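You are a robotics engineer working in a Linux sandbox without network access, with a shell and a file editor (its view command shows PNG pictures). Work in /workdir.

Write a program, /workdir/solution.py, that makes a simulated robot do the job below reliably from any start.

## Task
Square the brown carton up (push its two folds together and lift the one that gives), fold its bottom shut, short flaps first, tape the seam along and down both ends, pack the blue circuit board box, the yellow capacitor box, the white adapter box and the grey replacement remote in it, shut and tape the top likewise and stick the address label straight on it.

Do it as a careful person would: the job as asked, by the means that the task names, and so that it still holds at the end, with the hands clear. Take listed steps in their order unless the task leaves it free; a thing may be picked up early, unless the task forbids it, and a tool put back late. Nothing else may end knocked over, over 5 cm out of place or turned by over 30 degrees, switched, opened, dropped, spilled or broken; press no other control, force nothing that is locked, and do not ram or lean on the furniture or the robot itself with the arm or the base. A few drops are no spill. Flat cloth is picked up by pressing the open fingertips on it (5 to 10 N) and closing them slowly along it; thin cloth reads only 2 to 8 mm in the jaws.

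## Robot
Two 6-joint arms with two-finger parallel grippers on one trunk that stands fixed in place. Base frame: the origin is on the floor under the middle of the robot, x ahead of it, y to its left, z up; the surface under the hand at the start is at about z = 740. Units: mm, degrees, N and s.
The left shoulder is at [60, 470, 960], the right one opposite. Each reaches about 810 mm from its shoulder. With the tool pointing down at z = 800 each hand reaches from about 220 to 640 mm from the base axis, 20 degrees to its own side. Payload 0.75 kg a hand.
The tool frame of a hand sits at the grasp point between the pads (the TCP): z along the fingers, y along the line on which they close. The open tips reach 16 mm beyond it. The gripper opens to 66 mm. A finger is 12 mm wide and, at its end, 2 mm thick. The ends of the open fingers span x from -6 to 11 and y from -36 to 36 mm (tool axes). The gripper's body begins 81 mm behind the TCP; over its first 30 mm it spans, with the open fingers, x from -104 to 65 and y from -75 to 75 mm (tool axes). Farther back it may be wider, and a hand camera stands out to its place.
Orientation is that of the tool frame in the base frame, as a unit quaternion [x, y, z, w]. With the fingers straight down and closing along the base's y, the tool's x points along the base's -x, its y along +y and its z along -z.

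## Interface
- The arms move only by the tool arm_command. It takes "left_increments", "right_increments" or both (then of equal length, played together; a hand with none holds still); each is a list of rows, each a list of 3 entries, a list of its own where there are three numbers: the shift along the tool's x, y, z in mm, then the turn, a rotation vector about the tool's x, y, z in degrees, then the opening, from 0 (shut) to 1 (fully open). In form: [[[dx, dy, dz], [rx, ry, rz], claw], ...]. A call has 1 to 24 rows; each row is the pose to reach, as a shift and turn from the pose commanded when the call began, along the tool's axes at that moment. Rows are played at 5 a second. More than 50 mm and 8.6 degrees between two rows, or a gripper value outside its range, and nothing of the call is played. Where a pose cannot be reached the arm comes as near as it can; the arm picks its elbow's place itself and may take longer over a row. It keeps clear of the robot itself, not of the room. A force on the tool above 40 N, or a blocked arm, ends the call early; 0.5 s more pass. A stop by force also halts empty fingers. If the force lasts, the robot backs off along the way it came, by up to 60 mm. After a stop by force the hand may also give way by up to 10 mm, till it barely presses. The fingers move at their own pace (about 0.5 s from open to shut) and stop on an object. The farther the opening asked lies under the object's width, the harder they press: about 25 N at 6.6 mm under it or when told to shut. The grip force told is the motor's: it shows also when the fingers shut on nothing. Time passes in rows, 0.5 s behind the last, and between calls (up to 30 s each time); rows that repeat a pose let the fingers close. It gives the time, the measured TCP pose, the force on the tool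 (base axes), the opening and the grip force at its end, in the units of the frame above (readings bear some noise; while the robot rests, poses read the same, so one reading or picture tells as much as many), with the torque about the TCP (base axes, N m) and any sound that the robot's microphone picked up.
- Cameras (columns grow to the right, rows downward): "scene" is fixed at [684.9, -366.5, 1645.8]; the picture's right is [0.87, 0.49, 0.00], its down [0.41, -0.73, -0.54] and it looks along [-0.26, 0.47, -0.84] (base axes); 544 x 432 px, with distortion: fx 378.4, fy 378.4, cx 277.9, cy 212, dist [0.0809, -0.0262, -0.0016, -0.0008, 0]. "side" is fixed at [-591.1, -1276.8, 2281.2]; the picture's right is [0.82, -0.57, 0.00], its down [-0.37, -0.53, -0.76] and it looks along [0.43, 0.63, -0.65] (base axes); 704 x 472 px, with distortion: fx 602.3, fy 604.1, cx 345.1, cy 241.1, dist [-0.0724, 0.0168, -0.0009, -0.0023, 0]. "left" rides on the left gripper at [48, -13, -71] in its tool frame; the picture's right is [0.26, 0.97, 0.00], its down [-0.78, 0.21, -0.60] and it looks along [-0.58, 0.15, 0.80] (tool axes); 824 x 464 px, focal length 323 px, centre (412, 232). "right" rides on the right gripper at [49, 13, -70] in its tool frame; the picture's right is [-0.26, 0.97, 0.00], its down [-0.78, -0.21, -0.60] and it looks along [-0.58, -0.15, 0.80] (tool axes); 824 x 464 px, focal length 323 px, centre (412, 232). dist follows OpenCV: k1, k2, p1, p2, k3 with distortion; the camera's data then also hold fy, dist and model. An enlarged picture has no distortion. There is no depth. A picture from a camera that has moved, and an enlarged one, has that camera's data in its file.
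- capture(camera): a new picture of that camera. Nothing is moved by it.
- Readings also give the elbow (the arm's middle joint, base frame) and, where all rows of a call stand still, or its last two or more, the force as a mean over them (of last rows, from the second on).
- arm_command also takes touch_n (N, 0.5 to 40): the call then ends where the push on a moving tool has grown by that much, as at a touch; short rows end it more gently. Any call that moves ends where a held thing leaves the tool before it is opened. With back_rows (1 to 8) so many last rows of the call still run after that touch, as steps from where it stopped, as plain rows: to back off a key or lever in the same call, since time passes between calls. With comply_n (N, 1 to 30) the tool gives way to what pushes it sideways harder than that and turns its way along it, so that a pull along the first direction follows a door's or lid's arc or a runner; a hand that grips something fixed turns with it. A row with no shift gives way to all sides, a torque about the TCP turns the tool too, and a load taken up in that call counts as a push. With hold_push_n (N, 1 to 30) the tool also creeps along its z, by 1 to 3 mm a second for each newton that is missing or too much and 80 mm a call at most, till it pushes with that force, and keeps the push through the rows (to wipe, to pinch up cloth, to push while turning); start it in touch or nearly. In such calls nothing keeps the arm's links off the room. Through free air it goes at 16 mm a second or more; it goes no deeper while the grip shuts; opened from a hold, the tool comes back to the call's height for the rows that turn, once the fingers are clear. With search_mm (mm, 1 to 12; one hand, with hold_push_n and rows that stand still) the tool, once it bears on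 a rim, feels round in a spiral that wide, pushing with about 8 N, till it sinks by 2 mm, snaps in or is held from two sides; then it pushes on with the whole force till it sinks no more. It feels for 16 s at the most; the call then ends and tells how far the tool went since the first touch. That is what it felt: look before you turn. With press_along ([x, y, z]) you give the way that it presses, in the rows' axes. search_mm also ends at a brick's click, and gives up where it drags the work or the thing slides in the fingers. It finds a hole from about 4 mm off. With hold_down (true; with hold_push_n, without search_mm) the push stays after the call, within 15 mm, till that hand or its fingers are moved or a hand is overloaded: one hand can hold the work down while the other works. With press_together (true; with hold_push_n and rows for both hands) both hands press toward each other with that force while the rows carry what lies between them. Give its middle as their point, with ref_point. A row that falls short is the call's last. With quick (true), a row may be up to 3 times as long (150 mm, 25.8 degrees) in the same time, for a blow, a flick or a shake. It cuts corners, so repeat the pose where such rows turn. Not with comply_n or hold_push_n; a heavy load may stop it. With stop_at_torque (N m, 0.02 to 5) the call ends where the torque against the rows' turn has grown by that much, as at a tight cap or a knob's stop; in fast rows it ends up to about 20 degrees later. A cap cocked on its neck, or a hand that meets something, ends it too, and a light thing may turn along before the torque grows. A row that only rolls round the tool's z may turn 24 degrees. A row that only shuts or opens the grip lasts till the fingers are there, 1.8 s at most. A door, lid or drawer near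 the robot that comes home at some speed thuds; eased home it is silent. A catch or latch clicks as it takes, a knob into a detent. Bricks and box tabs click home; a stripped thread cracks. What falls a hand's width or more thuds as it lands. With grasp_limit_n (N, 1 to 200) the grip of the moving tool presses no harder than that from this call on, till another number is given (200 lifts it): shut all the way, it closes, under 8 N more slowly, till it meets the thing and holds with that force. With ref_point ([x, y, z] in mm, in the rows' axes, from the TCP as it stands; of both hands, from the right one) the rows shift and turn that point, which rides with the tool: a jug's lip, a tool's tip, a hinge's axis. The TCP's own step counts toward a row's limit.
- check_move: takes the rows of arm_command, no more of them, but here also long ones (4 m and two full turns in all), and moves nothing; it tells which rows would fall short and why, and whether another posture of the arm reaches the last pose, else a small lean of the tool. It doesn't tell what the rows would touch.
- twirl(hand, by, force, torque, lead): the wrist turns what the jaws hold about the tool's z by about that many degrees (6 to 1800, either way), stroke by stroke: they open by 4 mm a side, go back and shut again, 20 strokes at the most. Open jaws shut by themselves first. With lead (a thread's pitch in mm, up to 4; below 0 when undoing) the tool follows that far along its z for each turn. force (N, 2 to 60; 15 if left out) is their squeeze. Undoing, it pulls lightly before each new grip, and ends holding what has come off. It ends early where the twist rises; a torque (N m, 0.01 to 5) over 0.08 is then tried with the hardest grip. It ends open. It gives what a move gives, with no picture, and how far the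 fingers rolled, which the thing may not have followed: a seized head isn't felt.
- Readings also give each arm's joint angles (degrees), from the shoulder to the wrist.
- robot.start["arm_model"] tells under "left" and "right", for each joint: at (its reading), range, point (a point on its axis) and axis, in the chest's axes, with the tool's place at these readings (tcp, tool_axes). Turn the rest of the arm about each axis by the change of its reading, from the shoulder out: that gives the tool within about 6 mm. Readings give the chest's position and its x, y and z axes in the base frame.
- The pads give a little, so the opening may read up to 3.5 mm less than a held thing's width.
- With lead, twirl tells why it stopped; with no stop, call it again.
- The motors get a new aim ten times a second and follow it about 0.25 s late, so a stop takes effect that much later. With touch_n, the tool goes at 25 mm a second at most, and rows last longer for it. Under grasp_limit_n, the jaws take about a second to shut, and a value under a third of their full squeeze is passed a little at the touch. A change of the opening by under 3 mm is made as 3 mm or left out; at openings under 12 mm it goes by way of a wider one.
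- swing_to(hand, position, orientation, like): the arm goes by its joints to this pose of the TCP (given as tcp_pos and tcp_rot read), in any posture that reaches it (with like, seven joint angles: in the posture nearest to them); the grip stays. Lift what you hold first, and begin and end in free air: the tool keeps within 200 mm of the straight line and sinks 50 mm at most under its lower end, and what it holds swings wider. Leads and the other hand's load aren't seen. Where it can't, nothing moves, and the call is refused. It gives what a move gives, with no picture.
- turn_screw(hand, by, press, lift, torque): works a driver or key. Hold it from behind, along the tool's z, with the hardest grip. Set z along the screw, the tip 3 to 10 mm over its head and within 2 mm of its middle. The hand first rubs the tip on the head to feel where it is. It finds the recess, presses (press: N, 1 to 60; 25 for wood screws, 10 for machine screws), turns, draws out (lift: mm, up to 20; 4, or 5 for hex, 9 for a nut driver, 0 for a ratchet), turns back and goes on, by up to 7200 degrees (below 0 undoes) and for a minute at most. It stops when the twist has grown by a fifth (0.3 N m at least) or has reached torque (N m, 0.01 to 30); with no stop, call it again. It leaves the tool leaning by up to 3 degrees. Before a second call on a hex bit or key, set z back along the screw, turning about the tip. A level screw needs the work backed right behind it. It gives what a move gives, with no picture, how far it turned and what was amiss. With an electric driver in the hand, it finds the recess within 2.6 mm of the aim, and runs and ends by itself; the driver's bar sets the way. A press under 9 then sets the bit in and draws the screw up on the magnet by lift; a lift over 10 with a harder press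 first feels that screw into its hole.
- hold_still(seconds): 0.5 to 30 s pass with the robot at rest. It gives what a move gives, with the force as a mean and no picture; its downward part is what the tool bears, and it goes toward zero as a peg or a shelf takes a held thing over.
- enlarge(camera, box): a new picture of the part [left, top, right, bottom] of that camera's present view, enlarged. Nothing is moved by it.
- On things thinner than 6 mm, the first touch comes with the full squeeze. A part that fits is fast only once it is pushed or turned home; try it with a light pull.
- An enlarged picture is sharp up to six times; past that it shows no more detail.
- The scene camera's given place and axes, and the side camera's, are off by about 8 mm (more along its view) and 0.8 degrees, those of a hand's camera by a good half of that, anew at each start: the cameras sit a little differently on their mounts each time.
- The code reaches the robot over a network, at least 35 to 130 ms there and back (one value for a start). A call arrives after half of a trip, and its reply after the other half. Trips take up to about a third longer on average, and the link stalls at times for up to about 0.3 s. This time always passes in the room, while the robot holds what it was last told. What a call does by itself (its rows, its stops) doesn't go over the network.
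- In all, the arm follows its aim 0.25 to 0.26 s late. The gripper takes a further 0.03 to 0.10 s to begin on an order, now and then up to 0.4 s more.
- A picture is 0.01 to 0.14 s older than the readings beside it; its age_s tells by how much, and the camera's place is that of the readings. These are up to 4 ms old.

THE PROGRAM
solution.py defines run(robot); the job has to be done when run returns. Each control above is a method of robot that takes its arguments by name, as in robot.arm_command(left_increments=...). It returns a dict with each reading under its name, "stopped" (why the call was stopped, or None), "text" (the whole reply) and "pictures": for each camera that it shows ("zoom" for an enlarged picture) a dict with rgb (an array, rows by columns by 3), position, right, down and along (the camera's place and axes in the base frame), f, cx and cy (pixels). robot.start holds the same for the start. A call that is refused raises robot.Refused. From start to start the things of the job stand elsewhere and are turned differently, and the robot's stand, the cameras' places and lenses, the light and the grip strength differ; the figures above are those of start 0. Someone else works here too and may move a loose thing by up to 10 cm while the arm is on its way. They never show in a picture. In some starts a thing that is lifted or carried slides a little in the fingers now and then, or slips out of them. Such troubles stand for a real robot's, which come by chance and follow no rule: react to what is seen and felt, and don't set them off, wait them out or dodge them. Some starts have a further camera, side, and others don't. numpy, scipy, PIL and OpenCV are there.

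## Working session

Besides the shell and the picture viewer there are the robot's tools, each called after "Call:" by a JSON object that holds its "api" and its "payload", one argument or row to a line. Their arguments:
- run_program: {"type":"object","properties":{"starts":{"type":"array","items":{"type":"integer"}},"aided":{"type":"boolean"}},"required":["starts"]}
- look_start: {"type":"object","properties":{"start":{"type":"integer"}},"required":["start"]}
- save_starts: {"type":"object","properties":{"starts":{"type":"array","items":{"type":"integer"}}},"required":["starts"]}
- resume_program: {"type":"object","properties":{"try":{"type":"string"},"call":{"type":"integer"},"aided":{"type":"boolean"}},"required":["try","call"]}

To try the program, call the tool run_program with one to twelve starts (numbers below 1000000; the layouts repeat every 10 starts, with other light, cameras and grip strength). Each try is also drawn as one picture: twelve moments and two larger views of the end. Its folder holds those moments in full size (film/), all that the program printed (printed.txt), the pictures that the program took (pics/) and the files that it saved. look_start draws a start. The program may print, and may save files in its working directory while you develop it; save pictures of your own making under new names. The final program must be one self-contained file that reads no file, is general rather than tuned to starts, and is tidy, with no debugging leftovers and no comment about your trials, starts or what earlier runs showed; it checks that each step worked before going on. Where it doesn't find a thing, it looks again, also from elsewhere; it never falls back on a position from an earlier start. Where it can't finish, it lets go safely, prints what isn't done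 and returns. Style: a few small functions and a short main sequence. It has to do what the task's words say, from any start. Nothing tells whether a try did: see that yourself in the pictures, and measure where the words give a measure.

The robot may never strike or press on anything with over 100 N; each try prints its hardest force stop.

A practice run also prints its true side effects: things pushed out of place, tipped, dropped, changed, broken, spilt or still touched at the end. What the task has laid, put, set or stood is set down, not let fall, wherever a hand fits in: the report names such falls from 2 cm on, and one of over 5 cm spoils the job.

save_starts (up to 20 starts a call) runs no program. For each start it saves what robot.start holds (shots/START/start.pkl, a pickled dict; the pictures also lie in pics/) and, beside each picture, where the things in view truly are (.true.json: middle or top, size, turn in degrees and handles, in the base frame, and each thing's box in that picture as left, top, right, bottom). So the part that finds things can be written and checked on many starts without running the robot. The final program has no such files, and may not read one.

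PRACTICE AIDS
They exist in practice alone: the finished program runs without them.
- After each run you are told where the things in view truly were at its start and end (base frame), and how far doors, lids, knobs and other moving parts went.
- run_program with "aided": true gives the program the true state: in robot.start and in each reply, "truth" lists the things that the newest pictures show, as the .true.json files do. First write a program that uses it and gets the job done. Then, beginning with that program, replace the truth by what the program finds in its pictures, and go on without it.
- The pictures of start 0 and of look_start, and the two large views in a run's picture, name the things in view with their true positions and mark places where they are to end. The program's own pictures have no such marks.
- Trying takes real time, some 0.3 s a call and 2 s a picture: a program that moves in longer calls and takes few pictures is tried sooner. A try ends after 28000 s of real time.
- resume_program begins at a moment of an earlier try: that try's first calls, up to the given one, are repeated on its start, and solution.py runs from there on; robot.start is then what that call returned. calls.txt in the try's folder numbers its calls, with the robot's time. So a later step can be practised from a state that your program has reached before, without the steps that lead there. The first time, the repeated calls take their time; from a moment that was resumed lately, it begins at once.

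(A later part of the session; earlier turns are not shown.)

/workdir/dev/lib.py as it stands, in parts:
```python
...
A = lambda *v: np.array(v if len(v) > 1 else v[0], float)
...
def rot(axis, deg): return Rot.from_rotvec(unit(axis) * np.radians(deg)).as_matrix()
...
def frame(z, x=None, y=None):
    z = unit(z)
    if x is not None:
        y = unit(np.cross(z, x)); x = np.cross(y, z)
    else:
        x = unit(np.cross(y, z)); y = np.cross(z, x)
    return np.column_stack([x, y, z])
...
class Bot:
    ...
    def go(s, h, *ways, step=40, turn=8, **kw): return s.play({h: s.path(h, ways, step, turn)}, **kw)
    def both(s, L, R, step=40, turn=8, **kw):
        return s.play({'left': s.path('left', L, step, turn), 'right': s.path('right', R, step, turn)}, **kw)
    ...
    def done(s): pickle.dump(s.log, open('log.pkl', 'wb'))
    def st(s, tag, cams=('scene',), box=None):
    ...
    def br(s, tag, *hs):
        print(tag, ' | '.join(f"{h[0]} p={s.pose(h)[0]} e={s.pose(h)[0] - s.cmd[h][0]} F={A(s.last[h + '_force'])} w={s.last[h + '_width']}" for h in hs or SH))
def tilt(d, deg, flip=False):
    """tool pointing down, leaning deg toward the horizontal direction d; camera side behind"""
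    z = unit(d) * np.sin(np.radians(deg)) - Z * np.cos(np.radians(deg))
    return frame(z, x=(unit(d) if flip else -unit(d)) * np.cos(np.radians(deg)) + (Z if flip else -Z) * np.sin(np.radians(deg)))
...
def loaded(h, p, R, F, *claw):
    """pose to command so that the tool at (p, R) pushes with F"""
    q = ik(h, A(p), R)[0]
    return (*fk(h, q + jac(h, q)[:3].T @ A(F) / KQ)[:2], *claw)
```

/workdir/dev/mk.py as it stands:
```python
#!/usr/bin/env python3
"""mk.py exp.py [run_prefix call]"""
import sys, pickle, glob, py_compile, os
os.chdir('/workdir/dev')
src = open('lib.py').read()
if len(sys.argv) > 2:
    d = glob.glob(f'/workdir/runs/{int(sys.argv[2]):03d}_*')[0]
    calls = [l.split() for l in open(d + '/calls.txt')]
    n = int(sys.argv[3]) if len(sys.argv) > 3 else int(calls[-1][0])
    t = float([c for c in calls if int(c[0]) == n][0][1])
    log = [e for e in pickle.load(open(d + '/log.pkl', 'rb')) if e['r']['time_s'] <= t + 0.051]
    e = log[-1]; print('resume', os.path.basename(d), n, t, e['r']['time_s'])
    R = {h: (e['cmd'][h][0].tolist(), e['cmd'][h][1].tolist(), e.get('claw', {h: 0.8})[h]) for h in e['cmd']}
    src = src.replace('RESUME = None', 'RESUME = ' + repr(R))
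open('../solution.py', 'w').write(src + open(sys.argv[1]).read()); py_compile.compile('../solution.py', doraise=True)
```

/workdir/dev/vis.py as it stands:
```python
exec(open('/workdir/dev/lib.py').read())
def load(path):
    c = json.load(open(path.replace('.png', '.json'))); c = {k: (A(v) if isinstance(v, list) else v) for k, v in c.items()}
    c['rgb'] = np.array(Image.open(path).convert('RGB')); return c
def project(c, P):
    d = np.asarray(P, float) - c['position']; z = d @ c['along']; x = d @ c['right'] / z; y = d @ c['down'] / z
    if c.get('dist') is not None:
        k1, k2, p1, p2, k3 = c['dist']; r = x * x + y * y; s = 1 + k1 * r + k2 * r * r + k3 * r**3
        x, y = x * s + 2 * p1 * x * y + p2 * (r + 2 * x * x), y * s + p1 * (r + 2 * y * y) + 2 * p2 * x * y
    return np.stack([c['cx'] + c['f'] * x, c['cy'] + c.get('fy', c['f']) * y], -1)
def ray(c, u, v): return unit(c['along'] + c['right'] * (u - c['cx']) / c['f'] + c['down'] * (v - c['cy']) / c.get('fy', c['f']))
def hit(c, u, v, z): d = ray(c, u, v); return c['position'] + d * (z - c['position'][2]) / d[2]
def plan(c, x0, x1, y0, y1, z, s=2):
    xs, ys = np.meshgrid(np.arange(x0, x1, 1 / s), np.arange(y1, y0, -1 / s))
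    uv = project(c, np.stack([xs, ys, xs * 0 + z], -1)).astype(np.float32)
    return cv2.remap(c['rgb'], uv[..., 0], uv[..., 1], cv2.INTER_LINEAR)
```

View /workdir/pics/m.png

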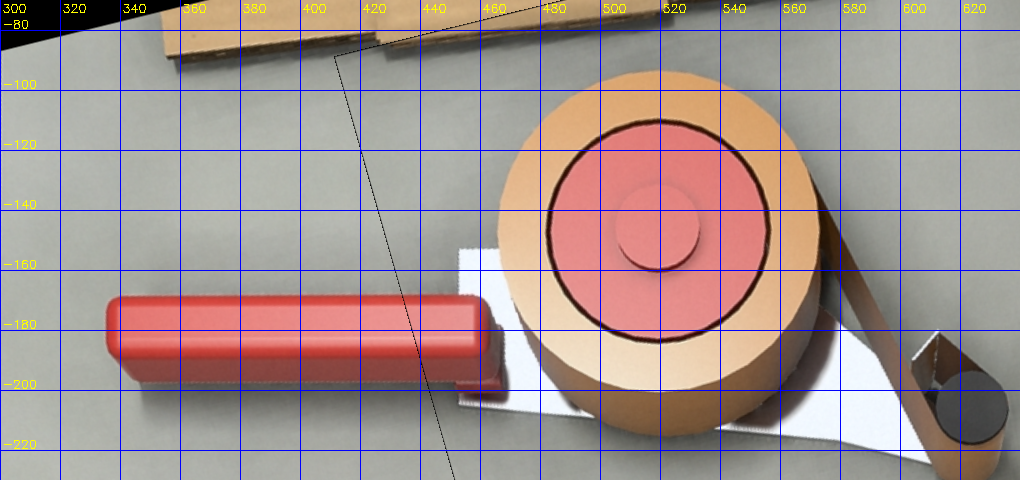

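```bash
cd /workdir/dev
cat > e3.py <<'EOF'
def run(robot):
    b = Bot(robot); u = rot(Z, 98) @ X; v = np.cross(u, Z); tip = A(-6, 0, 16)
    H0 = A(440, 228, 743) - u * 110
    def H(a): return H0 - (u * 105 + v * 45) * np.clip((a - 38) / 37, 0, 1)
    def rpose(a, back=0, dn=0):
        r = np.radians(a); f = H(a) + 152 * (-u * np.cos(r) + Z * np.sin(r))
        e = np.radians(np.interp(a, (38, 90, 140), (28, 42, 55))); z = u * np.cos(e) - Z * np.sin(e); R = frame(z, x=-v)
        depth = 16 / np.tan(r / 2)
        return loaded('right', f + z * (depth - 16 - back - 3), R, z * 3 - Z * dn, 0.5)
    def lpose(a, t, P):
        R = tilt(-u, t); return loaded('left', H(a) + u * 222 - Z * 3 + Z * 12 * np.sin(np.radians(t)) - R @ tip, R, -u * P - Z * 3)
    b.both([lpose(38, 30, 0)], [(b.cmd['right'][0] - u * 30 + Z * 40,), rpose(38, 80)]); b.br('pre')
    b.go('right', rpose(38, 0), step=10); b.br('in'); b.st('in', ('scene', 'right'))
    b.both([lpose(a, 30, 4) for a in range(40, 77, 2)], [rpose(a) for a in range(40, 77, 2)]); b.br('a76'); b.st('a76', ('scene', 'right'))
    b.go('right', rpose(82, 0, 8), step=10); b.br('a82'); b.st('a82')
    b.go('left', (b.cmd['left'][0] + u * 30 + Z * 10,), (b.cmd['left'][0] + u * 130 + Z * 80,), step=20); b.st('a82')
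    a0 = 82
    for a1 in (100, 118, 136):
        b.go('right', *[rpose(a, 0, 6) for a in range(a0 + 3, a1 + 1, 3)]); b.br(f'a{a1}'); b.st(f'a{a1}'); a0 = a1
    b.go('right', *[rpose(a, (136 - a) / 5, 0) for a in range(133, 88, -3)], rpose(90, 70)); b.br('rel'); b.st('rel', ('scene', 'right'))
    b.done()
EOF
./mk.py e3.py 12
```

```text
resume 012_start3 57 74.8 53.3
```

Call:
{"api": "resume_program", "payload": {
  "try": "012_start3",
  "call": 57,
  "aided": true
}}

```text
start 3: the program ran to its end; ended at 100 s after 20 calls; force stops 1, the hardest at 40 N; side effects: none; picture: runs/014_start3/film.png
truly, at the start (base frame, mm): brown carton middle [421.0, 206.0, 742.0], turned -83.0 degrees; blue circuit board box middle [353.0, 543.0, 753.0], turned 30.0 degrees; brown carton inside top [376.0, 201.0, 818.0], turned -83.0 degrees; yellow capacitor box middle [340.0, 414.0, 755.0], turned -103.0 degrees; white adapter box middle [496.0, 416.0, 757.0], turned -49.0 degrees; grey replacement remote middle [451.0, -303.0, 749.0], turned -15.0 degrees; address label middle [614.0, 496.0, 815.0], turned -73.0 degrees; brown carton back bottom flap middle [350.0, 47.0, 751.0], turned to 0.0 degrees (shut 90.0, open 0.0); brown carton back wall middle [438.0, 58.0, 751.0], turned to 178.0 degrees (shut 90.0, open 0.0); brown carton right wall middle [442.0, 23.0, 744.0], turned to 2.0 degrees (shut 90.0, open 0.0); brown carton front bottom flap middle [332.0, 196.0, 742.0], turned to 0.0 degrees (shut 90.0, open 0.0); brown carton left bottom flap middle [332.0, 231.0, 748.0], turned to 0.0 degrees (shut 90.0, open 0.0); red tape gun middle [466.0, -152.0, 769.0], turned 0.0 degrees; brown carton back top flap middle [526.0, 68.0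, 751.0], turned to 0.0 degrees (shut 90.0, open 0.0); brown carton left wall middle [417.0, 241.0, 748.0], turned to 2.0 degrees (shut 90.0, open 0.0); brown carton front top flap middle [509.0, 217.0, 742.0], turned to 0.0 degrees (shut 90.0, open 0.0)
truly, at the end (base frame, mm): brown carton middle [429.0, 305.0, 742.0], turned -93.0 degrees; blue circuit board box middle [352.0, 550.0, 753.0], turned 25.0 degrees; brown carton inside top [384.0, 308.0, 818.0], turned -93.0 degrees; yellow capacitor box middle [348.0, 464.0, 755.0], turned -93.0 degrees; white adapter box middle [498.0, 452.0, 757.0], turned -26.0 degrees; grey replacement remote middle [451.0, -303.0, 749.0], turned -15.0 degrees; address label middle [614.0, 496.0, 815.0], turned -73.0 degrees; brown carton left bottom flap middle [347.0, 362.0, 791.0], turned to 0.3 degrees (shut 90.0, open 0.0); brown carton left wall middle [432.0, 357.0, 791.0], turned to 37.8 degrees (shut 90.0, open 0.0); brown carton front bottom flap middle [340.0, 310.0, 742.0], turned to 0.5 degrees (shut 90.0, open 0.0); brown carton left top flap middle [517.0, 352.0, 791.0], turned to 0.7 degrees (shut 90.0, open 0.0); brown carton front top flap middle [518.0, 300.0, 742.0], turned to 0.4 degrees (shut 90.0, open 0.0); brown carton back bottom flap middle [333.0, 192.0, 838.0], turned to 0.0 degrees (shut 90.0, open 0.0); brown carton back wall middle [422.0, 187.0, 838.0], turned to 142.2 degrees (shut 90.0, open 0.0); red tape gun middle [466.0, -152.0, 769.0], turned 0.0 degrees; brown carton back top flap middle [511.0, 182.0, 838.0], turned to 0.0 degrees (shut 90.0, open 0.0)
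truly, parts that move: brown carton back bottom flap turns from 90 (shut) to 0 (open) degrees: 0 at the start, 0 to 0 on the way, 0 at the end; brown carton back wall turns from 90 (shut) to 0 (open) degrees: 178 at the start, 92.2 to 178 on the way, 142.2 at the end; brown carton right wall turns from 90 (shut) to 0 (open) degrees: 2 at the start, 2 to 87.8 on the way, 49.4 at the end; brown carton front bottom flap turns from 90 (shut) to 0 (open) degrees: 0 at the start, 0 to 0.6 on the way, 0.5 at the end; brown carton left bottom flap turns from 90 (shut) to 0 (open) degrees: 0 at the start, 0 to 0.3 on the way, 0.3 at the end; brown carton back top flap turns from 90 (shut) to 0 (open) degrees: 0 at the start, 0 to 0 on the way, 0 at the end; brown carton left wall turns from 90 (shut) to 0 (open) degrees: 2 at the start, 2 to 87.8 on the way, 37.8 at the end; brown carton front top flap turns from 90 (shut) to 0 (open) degrees: 0 at the start, 0 to 0.4 on the way, 0.4 at the end
pre l p=[423.2 356.  759.7] e=[2.5 3.7 4.9] F=[-3.5 -4.6  3.5] w=52.5 | r p=[477.8 -41.9 873. ] e=[ 3.2  0.4 13.6] F=[2.3 0.2 2.6] w=33.0
in l p=[425.7 359.7 759.6] e=[5.  7.4 4.8] F=[-1.4 -2.   2.6] w=52.8 | r p=[466.9  24.  828.6] e=[ 2.8 -3.4  6.8] F=[-8.6 -6.7  2.5] w=33.0
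in C[440, 231, 742] y-82 t0 bbf=0 btf=0 bw=142 lbf=0 ltf=0 lw=38 rbf=0 rtf=0 rw=38
a76 l p=[403.9 254.3 759.5] e=[13.1 15.3  3.4] F=[-3.4  4.3  2. ] w=53.1 | r p=[430.6 -29.1 875.6] e=[  3.7  -4.7 -11.5] F=[ 9.2  4.1 -4.3] w=33.0
a76 C[426, 132, 743] y-83 t1 bbf=0 btf=0 bw=114 fbf=1 lbf=0 ltf=0 lw=66 rbf=0 rtf=0 rw=66
a82 l p=[404.3 253.8 759.8] e=[13.5 14.8  3.7] F=[-3.   4.1  1. ] w=52.8 | r p=[425.4 -22.2 876.1] e=[ 4.  -7.4  0.3] F=[-3.4 -6.9  0.7] w=33.6
a82 C[425, 131, 742] y-85 t0 bbf=0 btf=0 bw=109 fbf=1 lbf=0 ltf=0 lw=71 rbf=0 rtf=0 rw=71
a82 C[421, 159, 747] y-85 t3 bbf=0 btf=0 bw=124 lbf=0 ltf=0 lw=56 rbf=0 rtf=0 rw=56
a100 l p=[379.8 376.7 835.6] e=[ 7.1  9.  -0.5] F=[ 5.7 -1.5 -4.2] w=53.1 | r p=[419.3  23.6 887.6] e=[ 2.9 -5.7  7.2] F=[-9.2 -8.3 -0.3] w=33.0
a100 C[419, 203, 750] y-86 t5 bbf=0 btf=0 bw=125 fbf=0 lbf=0 ltf=0 lw=55 rbf=0 rtf=0 rw=55
a118 l p=[379.4 376.7 835.6] e=[ 6.7  9.  -0.5] F=[ 4.7 -0.3 -4.5] w=53.1 | r p=[414.9  65.2 873.4] e=[ 4.2 -5.9  7.1] F=[-10.3 -12.3   1.3] w=33.0
a118 C[417, 251, 745] y-88 t2 bbf=0 btf=0 bw=125 fbf=0 lbf=0 ltf=0 lw=55 rbf=0 rtf=0 rw=55
a136 l p=[379.3 376.7 835.4] e=[ 6.6  9.  -0.7] F=[ 4.2  0.  -4. ] w=53.1 | r p=[412.8 102.4 850.2] e=[ 7.  -4.4 11.1] F=[-11.7 -16.5   1.7] w=33.3
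a136 C[428, 298, 742] y-93 t0 bbf=0 btf=0 bw=131 fbf=0 lbf=0 lw=49 rbf=0 rtf=0 rw=49
rel l p=[378.9 376.7 835.7] e=[ 6.2  9.  -0.4] F=[ 4.2 -0.3 -3.6] w=53.1 | r p=[431.2 -42.8 931. ] e=[ 1.4  0.1 -9.9] F=[ 8.6  6.1 -2.4] w=33.0
rel C[429, 305, 742] y-93 t0 bbf=0 btf=0 bw=142 fbf=0 ftf=0 lbf=0 ltf=1 lw=38
```

```bash
cd /workdir; ls; ls dev; cat dev/lib.py; cat dev/mk.py
```

```text
__pycache__
dev
pics
runs
shots
solution.py
start0
ana1.py
e1.py
e2.py
e3.py
e4.py
e5.py
lib.py
mk.py
mk.sh
mont.py
vis.py
import numpy as np, json, cv2, pickle
from scipy.spatial.transform import Rotation as Rot
from PIL import Image
np.set_printoptions(precision=1, suppress=True, linewidth=200)
A = lambda *v: np.array(v if len(v) > 1 else v[0], float)
def unit(v):
    v = np.asarray(v, float); return v / np.linalg.norm(v)
def rot(axis, deg): return Rot.from_rotvec(unit(axis) * np.radians(deg)).as_matrix()
X, Y, Z = np.eye(3)
def frame(z, x=None, y=None):
    z = unit(z)
    if x is not None:
        y = unit(np.cross(z, x)); x = np.cross(y, z)
    else:
        x = unit(np.cross(y, z)); y = np.cross(z, x)
    return np.column_stack([x, y, z])
DOWN = frame(-Z, x=-X)
def rv(R): return np.degrees(Rot.from_matrix(R).as_rotvec())
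def mat(v): return Rot.from_rotvec(np.radians(v)).as_matrix()
SH = {'left': A(60, 470, 960), 'right': A(60, -470, 960)}
LO = A(-175, -104, 2, -175, -105, -175); HI = A(175, 70, 178, 175, 126, 175)
UP = np.hypot(60, 300); OFF = np.degrees(np.arctan2(60, 300))
def fk(h, q):
    s = 1 if h == 'right' else -1
    R1 = rot(Z, s * q[0]); R2 = R1 @ rot(Y, q[1]); e = SH[h] + R2 @ A(60, 0, 300)
    R3 = R2 @ rot(Y, q[2]); w = e + R3 @ A(0, 0, 300)
    R = R3 @ rot(Z, s * q[3]) @ rot(Y, q[4]) @ rot(Z, s * q[5])
    return w + R[:, 2] * 200, R, e, w
def ik(h, p, R):
    s = 1 if h == 'right' else -1
    w = p - R[:, 2] * 200 - SH[h]
    d = np.linalg.norm(w); r = np.hypot(w[0], w[1])
    if d > UP + 299.5: return []
    q1 = np.degrees(np.arctan2(w[1], w[0]))
    a = np.degrees(np.arccos((UP**2 + d*d - 300**2) / (2 * UP * d)))
    b = np.degrees(np.arccos((UP**2 + 300**2 - d*d) / (2 * UP * 300)))
    q2 = np.degrees(np.arctan2(r, w[2])) - a - OFF; q3 = 180 - b + OFF
    M = (rot(Z, q1) @ rot(Y, q2 + q3)).T @ R
    out = []
    for f in (1, -1):
        q5 = f * np.degrees(np.arccos(np.clip(M[2, 2], -1, 1)))
        q4 = np.degrees(np.arctan2(f * M[1, 2], f * M[0, 2])); q6 = np.degrees(np.arctan2(f * M[2, 1], -f * M[2, 0]))
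        out.append(A(s * q1, q2, q3, s * q4, q5, s * q6))
    return out
def margin(q): return min((q - LO).min(), (HI - q).min())
RESUME = None
class Bot:
    def __init__(s, robot):
        s.r = robot; s.last = robot.start; s.cmd = {}; s.claw = {}; s.n = 0; s.truth = {}; s.log = []
        for h in SH:
            s.cmd[h] = s.pose(h); s.claw[h] = min(1, s.last[h + '_width'] / 66)
        s.note(robot.start)
        if RESUME:
            for h in SH: s.cmd[h] = (A(RESUME[h][0]), A(RESUME[h][1])); s.claw[h] = RESUME[h][2]
    def note(s, r):
        for t in r.get('truth') or []: s.truth[t['name']] = t
    def pose(s, h): return A(s.last[h + '_tcp_pos']), Rot.from_quat(s.last[h + '_tcp_rot']).as_matrix()
    def q(s, h): return A(s.last[h + '_joint angles'])[[0, 1, 3, 4, 5, 6]]
    def path(s, h, ways, step, turn):
        p, R = s.cmd[h]; c = s.claw[h]; out = []
        for w in ways:
            p1 = p if w[0] is None else A(w[0]); R1 = R if len(w) < 2 or w[1] is None else w[1]; c = c if len(w) < 3 else w[2]
            v = rv(R.T @ R1); n = int(max(1, np.ceil(np.linalg.norm(p1 - p) / step), np.ceil(np.linalg.norm(v) / turn)))
            out += [(p + (p1 - p) * i / n, R @ mat(v * i / n), c) for i in range(1, n + 1)]
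            p, R = p1, R1
        return out
    def play(s, paths, **kw):
        n = max(len(v) for v in paths.values())
        paths = {h: v + [v[-1]] * (n - len(v)) for h, v in paths.items()}
        for i in range(0, n, 24):
            args = {}
            for h, v in paths.items():
                bad = [k for k, (p, R, c) in enumerate(v[i:i + 24]) if not any(margin(q) > 0 for q in ik(h, p, R))]
                if bad: print('UNREACHABLE', h, bad, v[i + bad[0]][0])
                p0, R0 = s.cmd[h]
                args[h + '_increments'] = [[(R0.T @ (p - p0)).tolist(), rv(R0.T @ R).tolist(), float(c)] for p, R, c in v[i:i + 24]]
            s.last = s.r.arm_command(**args, **kw); s.note(s.last)
            for h, v in paths.items():
                p, R, c = v[i:i + 24][-1]; s.cmd[h] = (p, R); s.claw[h] = c
            s.log.append(dict(paths={h: v[i:i + 24] for h, v in paths.items()}, kw=kw, cmd=dict(s.cmd), claw=dict(s.claw), r={k: v for k, v in s.last.items() if k not in ('pictures', 'text')}))
            if s.last['stopped']:
                print('STOP', s.last['stopped'])
                for h in paths: s.cmd[h] = s.pose(h)
                s.log[-1]['cmd'] = dict(s.cmd)
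                break
        return s.last
    def go(s, h, *ways, step=40, turn=8, **kw): return s.play({h: s.path(h, ways, step, turn)}, **kw)
    def both(s, L, R, step=40, turn=8, **kw):
        return s.play({'left': s.path('left', L, step, turn), 'right': s.path('right', R, step, turn)}, **kw)
    def show(s, tag, *hs):
        for h in hs or SH:
            p, R = s.pose(h); c, C = s.cmd[h]
            print(f"{tag} t={s.last['time_s']} {h} p={p} err={p - c} rerr={rv(R @ C.T)} F={A(s.last[h + '_force'])} w={s.last[h + '_width']} g={s.last[h + '_gripper_force']} q={s.q(h)}")
    def snap(s, name, cam='scene', box=None):
        r = s.r.capture(camera=cam) if box is None else s.r.enlarge(camera=cam, box=box)
        s.note(r); p = r['pictures']['zoom' if box else cam]
        Image.fromarray(p['rgb']).save(f'{s.n:02d}_{name}.png'); s.n += 1
        return p
    def swing(s, h, p, R, **kw):
        s.last = s.r.swing_to(hand=h, position=list(map(float, p)), orientation=Rot.from_matrix(R).as_quat().tolist(), **kw)
        s.cmd[h] = (A(p), R); s.log.append(dict(cmd=dict(s.cmd), claw=dict(s.claw), r={k: v for k, v in s.last.items() if k not in ('pictures', 'text')}))
    def done(s): pickle.dump(s.log, open('log.pkl', 'wb'))
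    def st(s, tag, cams=('scene',), box=None):
        s.truth = {}
        for c in cams: s.snap(tag + '_' + c, c)
        if box: s.snap(tag + '_z', 'scene', box)
        T = s.truth; o = [tag]
        for n, t in T.items():
            if n == 'brown carton': o.append(f"C{t['centre']} y{t['yaw']} t{t['tilt']}")
        o += [''.join(w[0] for w in n.split()[2:]) + f"={t['now']:.0f}" for n, t in sorted(T.items()) if 'now' in t and 'carton' in n]
        print(' '.join(o).replace('.0', ''))
    def settle(s, goals, n=2, tol=1.5):
        for _ in range(n):
            paths = {}
            for h, (p, R) in goals.items():
                m, M = s.pose(h); c, C = s.cmd[h]
                if np.linalg.norm(p - m) > tol: paths[h] = s.path(h, [(c + p - m, R @ M.T @ C)], 40, 8)
            if paths: s.play(paths)
    def br(s, tag, *hs):
        print(tag, ' | '.join(f"{h[0]} p={s.pose(h)[0]} e={s.pose(h)[0] - s.cmd[h][0]} F={A(s.last[h + '_force'])} w={s.last[h + '_width']}" for h in hs or SH))
def tilt(d, deg, flip=False):
    """tool pointing down, leaning deg toward the horizontal direction d; camera side behind"""
    z = unit(d) * np.sin(np.radians(deg)) - Z * np.cos(np.radians(deg))
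    return frame(z, x=(unit(d) if flip else -unit(d)) * np.cos(np.radians(deg)) + (Z if flip else -Z) * np.sin(np.radians(deg)))
def look_pose(h, target, along, dist, xhint):
    """tool pose whose camera looks at target"""
    sg = 1 if h == 'left' else -1
    cam = A(48, -13 * sg, -71); ca = unit(A(-0.58, 0.15 * sg, 0.80))
    R = frame(along, x=xhint) @ frame(ca, x=X).T
    return A(target) - unit(along) * dist - R @ cam, R
def jac(h, q):
    p0, R0 = fk(h, q)[:2]; J = np.zeros((6, 6))
    for i in range(6):
        d = q.copy(); d[i] += 0.01; p, R = fk(h, d)[:2]
        J[:3, i] = (p - p0) / 1000 / np.radians(0.01); J[3:, i] = rv(R @ R0.T) / 0.01
    return J
KQ = A(2.7, 4.6, 4.0, 1.3, 4.0, 0.25)
def loaded(h, p, R, F, *claw):
    """pose to command so that the tool at (p, R) pushes with F"""
    q = ik(h, A(p), R)[0]
    return (*fk(h, q + jac(h, q)[:3].T @ A(F) / KQ)[:2], *claw)
#!/usr/bin/env python3
"""mk.py exp.py [run_prefix call]"""
import sys, pickle, glob, py_compile, os
os.chdir('/workdir/dev')
src = open('lib.py').read()
if len(sys.argv) > 2:
    d = glob.glob(f'/workdir/runs/{int(sys.argv[2]):03d}_*')[0]
    calls = [l.split() for l in open(d + '/calls.txt')]
    n = int(sys.argv[3]) if len(sys.argv) > 3 else int(calls[-1][0])
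    t = float([c for c in calls if int(c[0]) == n][0][1])
    log = [e for e in pickle.load(open(d + '/log.pkl', 'rb')) if e['r']['time_s'] <= t + 0.051]
    e = log[-1]; print('resume', os.path.basename(d), n, t, e['r']['time_s'])
    R = {h: (e['cmd'][h][0].tolist(), e['cmd'][h][1].tolist(), e.get('claw', {h: 0.8})[h]) for h in e['cmd']}
    src = src.replace('RESUME = None', 'RESUME = ' + repr(R))
open('../solution.py', 'w').write(src + open(sys.argv[1]).read()); py_compile.compile('../solution.py', doraise=True)
```

```bash
cd /workdir; cat dev/e2.py; cat dev/e3.py; cat dev/vis.py; cat dev/mont.py
```

```text
def run(robot):
    b = Bot(robot)
    b.swing('left', A(400, 330, 920), tilt(-Y, 0)); b.swing('right', A(400, -50, 900), tilt(Y, 0)); b.show('sw')
    tip = A(-6, 0, 16)
    for tl, tr in [(15, 0), (15, 6), (15, 12), (8, 6), (25, 18)]:
        b.st('c', ('scene', 'left'))
        t = b.truth['brown carton']; c = A(t['centre']); c[2] = 740
        u = rot(Z, t['yaw'] + 180) @ X; v = np.cross(u, Z)
        RR = tilt(u, tr); RL = tilt(-u, tl)
        pr = c - u * 260 + Z * 12 * np.sin(np.radians(tr)) - RR @ tip; pl = c + u * 110 + Z * 12 * np.sin(np.radians(tl)) - RL @ tip
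        b.both([(pl + Z * 50 + u * 8, RL, 0.8), (pl + u * 8,)], [(pr + Z * 50 - u * 6, RR, 0.8), (pr - u * 6,)], step=20)
        b.both([loaded('left', pl + u * 8, RL, -Z * 5)], [loaded('right', pr - u * 6, RR, -Z * 5)]); b.br('dn')
        b.both([loaded('left', pl, RL, -Z * 3 - u * 22)], [loaded('right', pr, RR, u * 22 - Z * 2)], step=4, turn=1); b.br('push')
        b.go('right', loaded('right', pr + Z * 45 + u * 5, RR, u * 22), step=5); b.br('lift')
        b.st(f'T{tl}_{tr}', ('scene', 'right'))
        if b.truth.get('brown carton left wall', b.truth.get('brown carton right wall'))['now'] > 4: break
        b.go('right', loaded('right', pr, RR, u * 22), step=10)
        b.both([(pl + u * 5,), (pl + u * 5 + Z * 100,)], [(pr - u * 5,), (pr - u * 5 + Z * 100,)], step=20)
    b.done()
def run(robot):
    b = Bot(robot); u = rot(Z, 98) @ X; v = np.cross(u, Z); tip = A(-6, 0, 16)
    H0 = A(440, 228, 743) - u * 110
    def H(a): return H0 - (u * 105 + v * 45) * np.clip((a - 38) / 37, 0, 1)
    def rpose(a, back=0, dn=0):
        r = np.radians(a); f = H(a) + 152 * (-u * np.cos(r) + Z * np.sin(r))
        e = np.radians(np.interp(a, (38, 90, 140), (28, 42, 55))); z = u * np.cos(e) - Z * np.sin(e); R = frame(z, x=-v)
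        depth = 16 / np.tan(r / 2)
        return loaded('right', f + z * (depth - 16 - back - 3), R, z * 3 - Z * dn, 0.5)
    def lpose(a, t, P):
        R = tilt(-u, t); return loaded('left', H(a) + u * 222 - Z * 3 + Z * 12 * np.sin(np.radians(t)) - R @ tip, R, -u * P - Z * 3)
    b.both([lpose(38, 30, 0)], [(b.cmd['right'][0] - u * 30 + Z * 40,), rpose(38, 80)]); b.br('pre')
    b.go('right', rpose(38, 0), step=10); b.br('in'); b.st('in', ('scene', 'right'))
    b.both([lpose(a, 30, 4) for a in range(40, 77, 2)], [rpose(a) for a in range(40, 77, 2)]); b.br('a76'); b.st('a76', ('scene', 'right'))
    b.go('right', rpose(82, 0, 8), step=10); b.br('a82'); b.st('a82')
    b.go('left', (b.cmd['left'][0] + u * 30 + Z * 10,), (b.cmd['left'][0] + u * 130 + Z * 80,), step=20); b.st('a82')
    a0 = 82
    for a1 in (100, 118, 136):
        b.go('right', *[rpose(a, 0, 6) for a in range(a0 + 3, a1 + 1, 3)]); b.br(f'a{a1}'); b.st(f'a{a1}'); a0 = a1
    b.go('right', *[rpose(a, (136 - a) / 5, 0) for a in range(133, 88, -3)], rpose(90, 70)); b.br('rel'); b.st('rel', ('scene', 'right'))
    b.done()
exec(open('/workdir/dev/lib.py').read())
def load(path):
    c = json.load(open(path.replace('.png', '.json'))); c = {k: (A(v) if isinstance(v, list) else v) for k, v in c.items()}
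    c['rgb'] = np.array(Image.open(path).convert('RGB')); return c
def project(c, P):
    d = np.asarray(P, float) - c['position']; z = d @ c['along']; x = d @ c['right'] / z; y = d @ c['down'] / z
    if c.get('dist') is not None:
        k1, k2, p1, p2, k3 = c['dist']; r = x * x + y * y; s = 1 + k1 * r + k2 * r * r + k3 * r**3
        x, y = x * s + 2 * p1 * x * y + p2 * (r + 2 * x * x), y * s + p1 * (r + 2 * y * y) + 2 * p2 * x * y
    return np.stack([c['cx'] + c['f'] * x, c['cy'] + c.get('fy', c['f']) * y], -1)
def ray(c, u, v): return unit(c['along'] + c['right'] * (u - c['cx']) / c['f'] + c['down'] * (v - c['cy']) / c.get('fy', c['f']))
def hit(c, u, v, z): d = ray(c, u, v); return c['position'] + d * (z - c['position'][2]) / d[2]
def plan(c, x0, x1, y0, y1, z, s=2):
    xs, ys = np.meshgrid(np.arange(x0, x1, 1 / s), np.arange(y1, y0, -1 / s))
    uv = project(c, np.stack([xs, ys, xs * 0 + z], -1)).astype(np.float32)
    return cv2.remap(c['rgb'], uv[..., 0], uv[..., 1], cv2.INTER_LINEAR)
import sys
from PIL import Image, ImageDraw
out, cols, w = sys.argv[1], int(sys.argv[2]), int(sys.argv[3]); fs = sys.argv[4:]
ims = [Image.open(f).convert('RGB') for f in fs]
ims = [im.resize((w, int(im.height * w / im.width)), Image.LANCZOS) for im in ims]
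h = max(im.height for im in ims); rows = (len(ims) + cols - 1) // cols
M = Image.new('RGB', (w * cols, h * rows)); d = ImageDraw.Draw(M)
for i, im in enumerate(ims):
    M.paste(im, (i % cols * w, i // cols * h)); d.text((i % cols * w + 3, i // cols * h + 3), fs[i].split('/')[-1], fill=(255, 255, 0))
M.save(out)
```

View /workdir/start0/pics/000_scene.png

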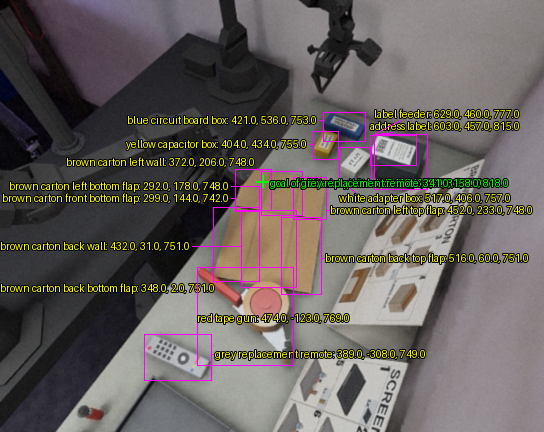

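```bash
cd /workdir; cat dev/e4.py; echo ------; cat dev/e5.py; ls runs; ls runs/014_start3 runs/014_start3/*; cat shots/0/pics/*scene*.true.json | head -c 5000
```

```text
def run(robot):
    b = Bot(robot); rng = np.random.default_rng(int(b.pose('left')[0][0]))
    def pick(h):
        sg = 1 if h == 'left' else -1
        while True:
            p = A(rng.uniform(280, 520), sg * rng.uniform(130, 440), rng.uniform(900, 1080))
            R = mat(A(rng.uniform(-35, 35), rng.uniform(-45, 15), 0)) @ rot(Z, rng.uniform(-90, 90)) @ DOWN
            path = b.path(h, [(p, R)], 40, 8)
            if all(ik(h, P, Q) and margin(ik(h, P, Q)[0]) > 8 and ik(h, P, Q)[0][4] > 20 and ik(h, P, Q)[0][2] > 35 for P, Q, c in path): return p, R
    for i in range(24):
        b.both([pick('left')], [pick('right')])
        for k in range(2):
            d = {h: (b.cmd[h][0] + rng.normal(0, 8, 3), mat(rng.normal(0, 1.5, 3)) @ b.cmd[h][1]) for h in SH}
            b.both([d['left']], [d['right']])
        if i % 4 == 0: b.both([(None,)] * 8, [(None,)] * 8)
    b.done()
------
def run(robot):
    b = Bot(robot); t = b.truth['red tape gun']; print(t)
    c = A(t['centre']); gx = rot(Z, t['yaw']) @ X; gy = np.cross(Z, gx)
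    b.swing('right', *look_pose('right', c + gx * 0, A(0.1, 0.0, -1), 260, -X)); b.snap('top', 'right')
    b.go('right', look_pose('right', c + gx * 120, A(0.25, 0.05, -1), 190, -X)); b.snap('top2', 'right'); b.snap('top2z', 'right', [330, 170, 530, 290])
    b.go('right', look_pose('right', c - gx * 90, A(0.0, 0.8, -0.6), 220, -Z)); b.snap('side', 'right')
    b.go('right', (A(250, -250, 1000), DOWN))
    b.snap('z1', 'scene', [195, 250, 285, 340]); b.snap('z2', 'scene', [265, 260, 355, 350])
    g = A(t['handles'][0]) + gx * 30; R = rot(Z, t['yaw']) @ DOWN
    b.go('right', (g + Z * 80, R, 1)); b.go('right', (g - Z * 2, R), step=15); b.settle({'right': (g - Z * 6, R)}); b.show('at', 'right'); b.snap('at', 'right')
    b.go('right', (None, None, 0)); b.show('grip', 'right')
    b.go('right', (b.cmd['right'][0] + Z * 80,), step=8); b.show('lift', 'right'); b.st('lift', ('scene', 'right')); print(b.truth.get('red tape gun'))
    print(robot.hold_still(seconds=5)['text']); b.st('lift2', ('right',)); print(b.truth.get('red tape gun'))
    b.done()
002_start9
003_start9
004_start9
005_start9
006_start9
007_start8
008_start3
008_start8
009_start3
010_start3
011_start3
012_start3
013_start3
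014_start3
runs/014_start3/00_in_scene.png
runs/014_start3/01_in_right.png
runs/014_start3/02_a76_scene.png
runs/014_start3/03_a76_right.png
runs/014_start3/04_a82_scene.png
runs/014_start3/05_a82_scene.png
runs/014_start3/06_a100_scene.png
runs/014_start3/07_a118_scene.png
runs/014_start3/08_a136_scene.png
runs/014_start3/09_rel_scene.png
runs/014_start3/10_rel_right.png
runs/014_start3/calls.txt
runs/014_start3/film.png
runs/014_start3/log.pkl
runs/014_start3/printed.txt
runs/014_start3/solution.py

runs/014_start3:
00_in_scene.png
01_in_right.png
02_a76_scene.png
03_a76_right.png
04_a82_scene.png
05_a82_scene.png
06_a100_scene.png
07_a118_scene.png
08_a136_scene.png
09_rel_scene.png
10_rel_right.png
calls.txt
film
film.png
log.pkl
pics
printed.txt
solution.py

runs/014_start3/film:
00_38s.png
01_45s.png
02_64s.png
03_75s.png
04_75s.png
05_80s.png
06_85s.png
07_90s.png
08_92s.png
09_94s.png
10_100s.png
11_100s.png

runs/014_start3/pics:
071_scene.json
071_scene.png
075_scene.json
075_scene.png
076_right.json
076_right.png
078_scene.json
078_scene.png
079_right.json
079_right.png
081_scene.json
081_scene.png
083_scene.json
083_scene.png
085_scene.json
085_scene.png
087_scene.json
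087_scene.png
089_scene.json
089_scene.png
091_scene.json
091_scene.png
092_right.json
092_right.png
{"time_s": 0.0, "things": [{"name": "brown carton", "centre": [383.0, 173.0, 742.0], "size": [220.0, 101.0, 4.0], "yaw": -71.0, "tilt": 0, "foot_top_z": [740.0, 743.0]}, {"name": "blue circuit board box", "centre": [421.0, 536.0, 753.0], "size": [125.0, 55.0, 26.0], "yaw": 1.0, "tilt": 0, "foot_top_z": [740.0, 766.0], "box": [323, 112, 365, 141]}, {"name": "brown carton inside", "top": [341.0, 158.0, 818.0], "size": [208.0, 138.0], "yaw": -71.0}, {"name": "yellow capacitor box", "centre": [404.0, 434.0, 755.0], "size": [85.0, 50.0, 30.0], "yaw": -85.0, "tilt": 0, "foot_top_z": [740.0, 770.0], "box": [313, 131, 338, 159]}, {"name": "white adapter box", "centre": [517.0, 406.0, 757.0], "size": [90.0, 52.0, 34.0], "yaw": -98.0, "tilt": 0, "foot_top_z": [740.0, 774.0], "box": [339, 147, 371, 180]}, {"name": "grey replacement remote", "centre": [389.0, -308.0, 749.0], "size": [150.0, 42.0, 19.0], "yaw": -174.0, "tilt": 0, "foot_top_z": [740.0, 759.0], "box": [144, 334, 211, 380]}, {"name": "address label", "centre": [603.0, 457.0, 815.0], "size": [76.0, 114.0, 0.0], "yaw": -85.0, "tilt": 0, "foot_top_z": [814.0, 816.0], "box": [370, 135, 416, 165]}, {"name": "brown carton back bottom flap", "centre": [348.0, 2.0, 751.0], "handles": [[332.0, -41.0, 751.0]], "moves": "turns", "axis": [0.32, -0.95, 0.0], "pivot": [384.0, 14.0, 751.0], "now": 0.0, "shut_open": [90.0, 0.0], "box": [213, 207, 259, 281]}, {"name": "brown carton back wall", "centre": [432.0, 31.0, 751.0], "moves": "turns", "axis": [-0.95, -0.32, 0.0], "pivot": [468.0, -73.0, 749.0], "now": 178.0, "shut_open": [90.0, 0.0], "box": [241, 210, 296, 287]}, {"name": "brown carton front bottom flap", "centre": [299.0, 144.0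, 742.0], "handles": [[260.0, 168.0, 742.0]], "moves": "turns", "axis": [-0.32, 0.95, 0.0], "pivot": [336.0, 156.0, 742.0], "now": 0.0, "shut_open": [90.0, 0.0], "box": [235, 186, 259, 211]}, {"name": "brown carton left bottom flap", "centre": [292.0, 178.0, 748.0], "handles": [[271.0, 146.0, 749.0]], "moves": "turns", "axis": [0.32, -0.95, 0.03], "pivot": [328.0, 191.0, 748.0], "now": 0.0, "shut_open": [90.0, 0.0], "box": [235, 169, 271, 210]}, {"name": "brown carton left wall", "centre": [372.0, 206.0, 748.0], "moves": "turns", "axis": [-0.95, -0.32, 0.0], "pivot": [396.0, 135.0, 749.0], "now": 2.0, "shut_open": [90.0, 0.0], "box": [261, 171, 302, 215]}, {"name": "red tape gun", "centre": [474.0, -123.0, 769.0], "size": [307.0, 125.0, 58.0], "yaw": -7.0, "tilt": 0, "foot_top_z": [740.0, 798.0], "handles": [[379.0, -129.0, 769.0]], "box": [197, 267, 293, 365]}, {"name": "brown carton back top flap", "centre": [516.0, 60.0, 751.0], "handles": [[544.0, 69.0, 751.0]], "moves": "turns", "axis": [-0.32, 0.95, 0.0], "pivot": [480.0, 47.0, 751.0], "now": 0.0, "shut_open": [90.0, 0.0], "box": [281, 217, 321, 294]}, {"name": "brown carton left top flap", "centre": [452.0, 233.0, 748.0], "handles": [[481.0, 243.0, 748.0]], "moves": "turns", "axis": [-0.32, 0.95, -0.03], "pivot": [416.0, 221.0, 748.0], "now": 0.0, "shut_open": [90.0, 0.0], "box": [293, 177, 326, 219]}, {"name": "label feeder", "centre": [629.0, 460.0, 777.0], "size": [120.0, 118.0, 75.0], "yaw": -85.0, "tilt": 0, "foot_top_z": [740.0, 815.0], "box": [374, 134, 427, 189]}]}
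```

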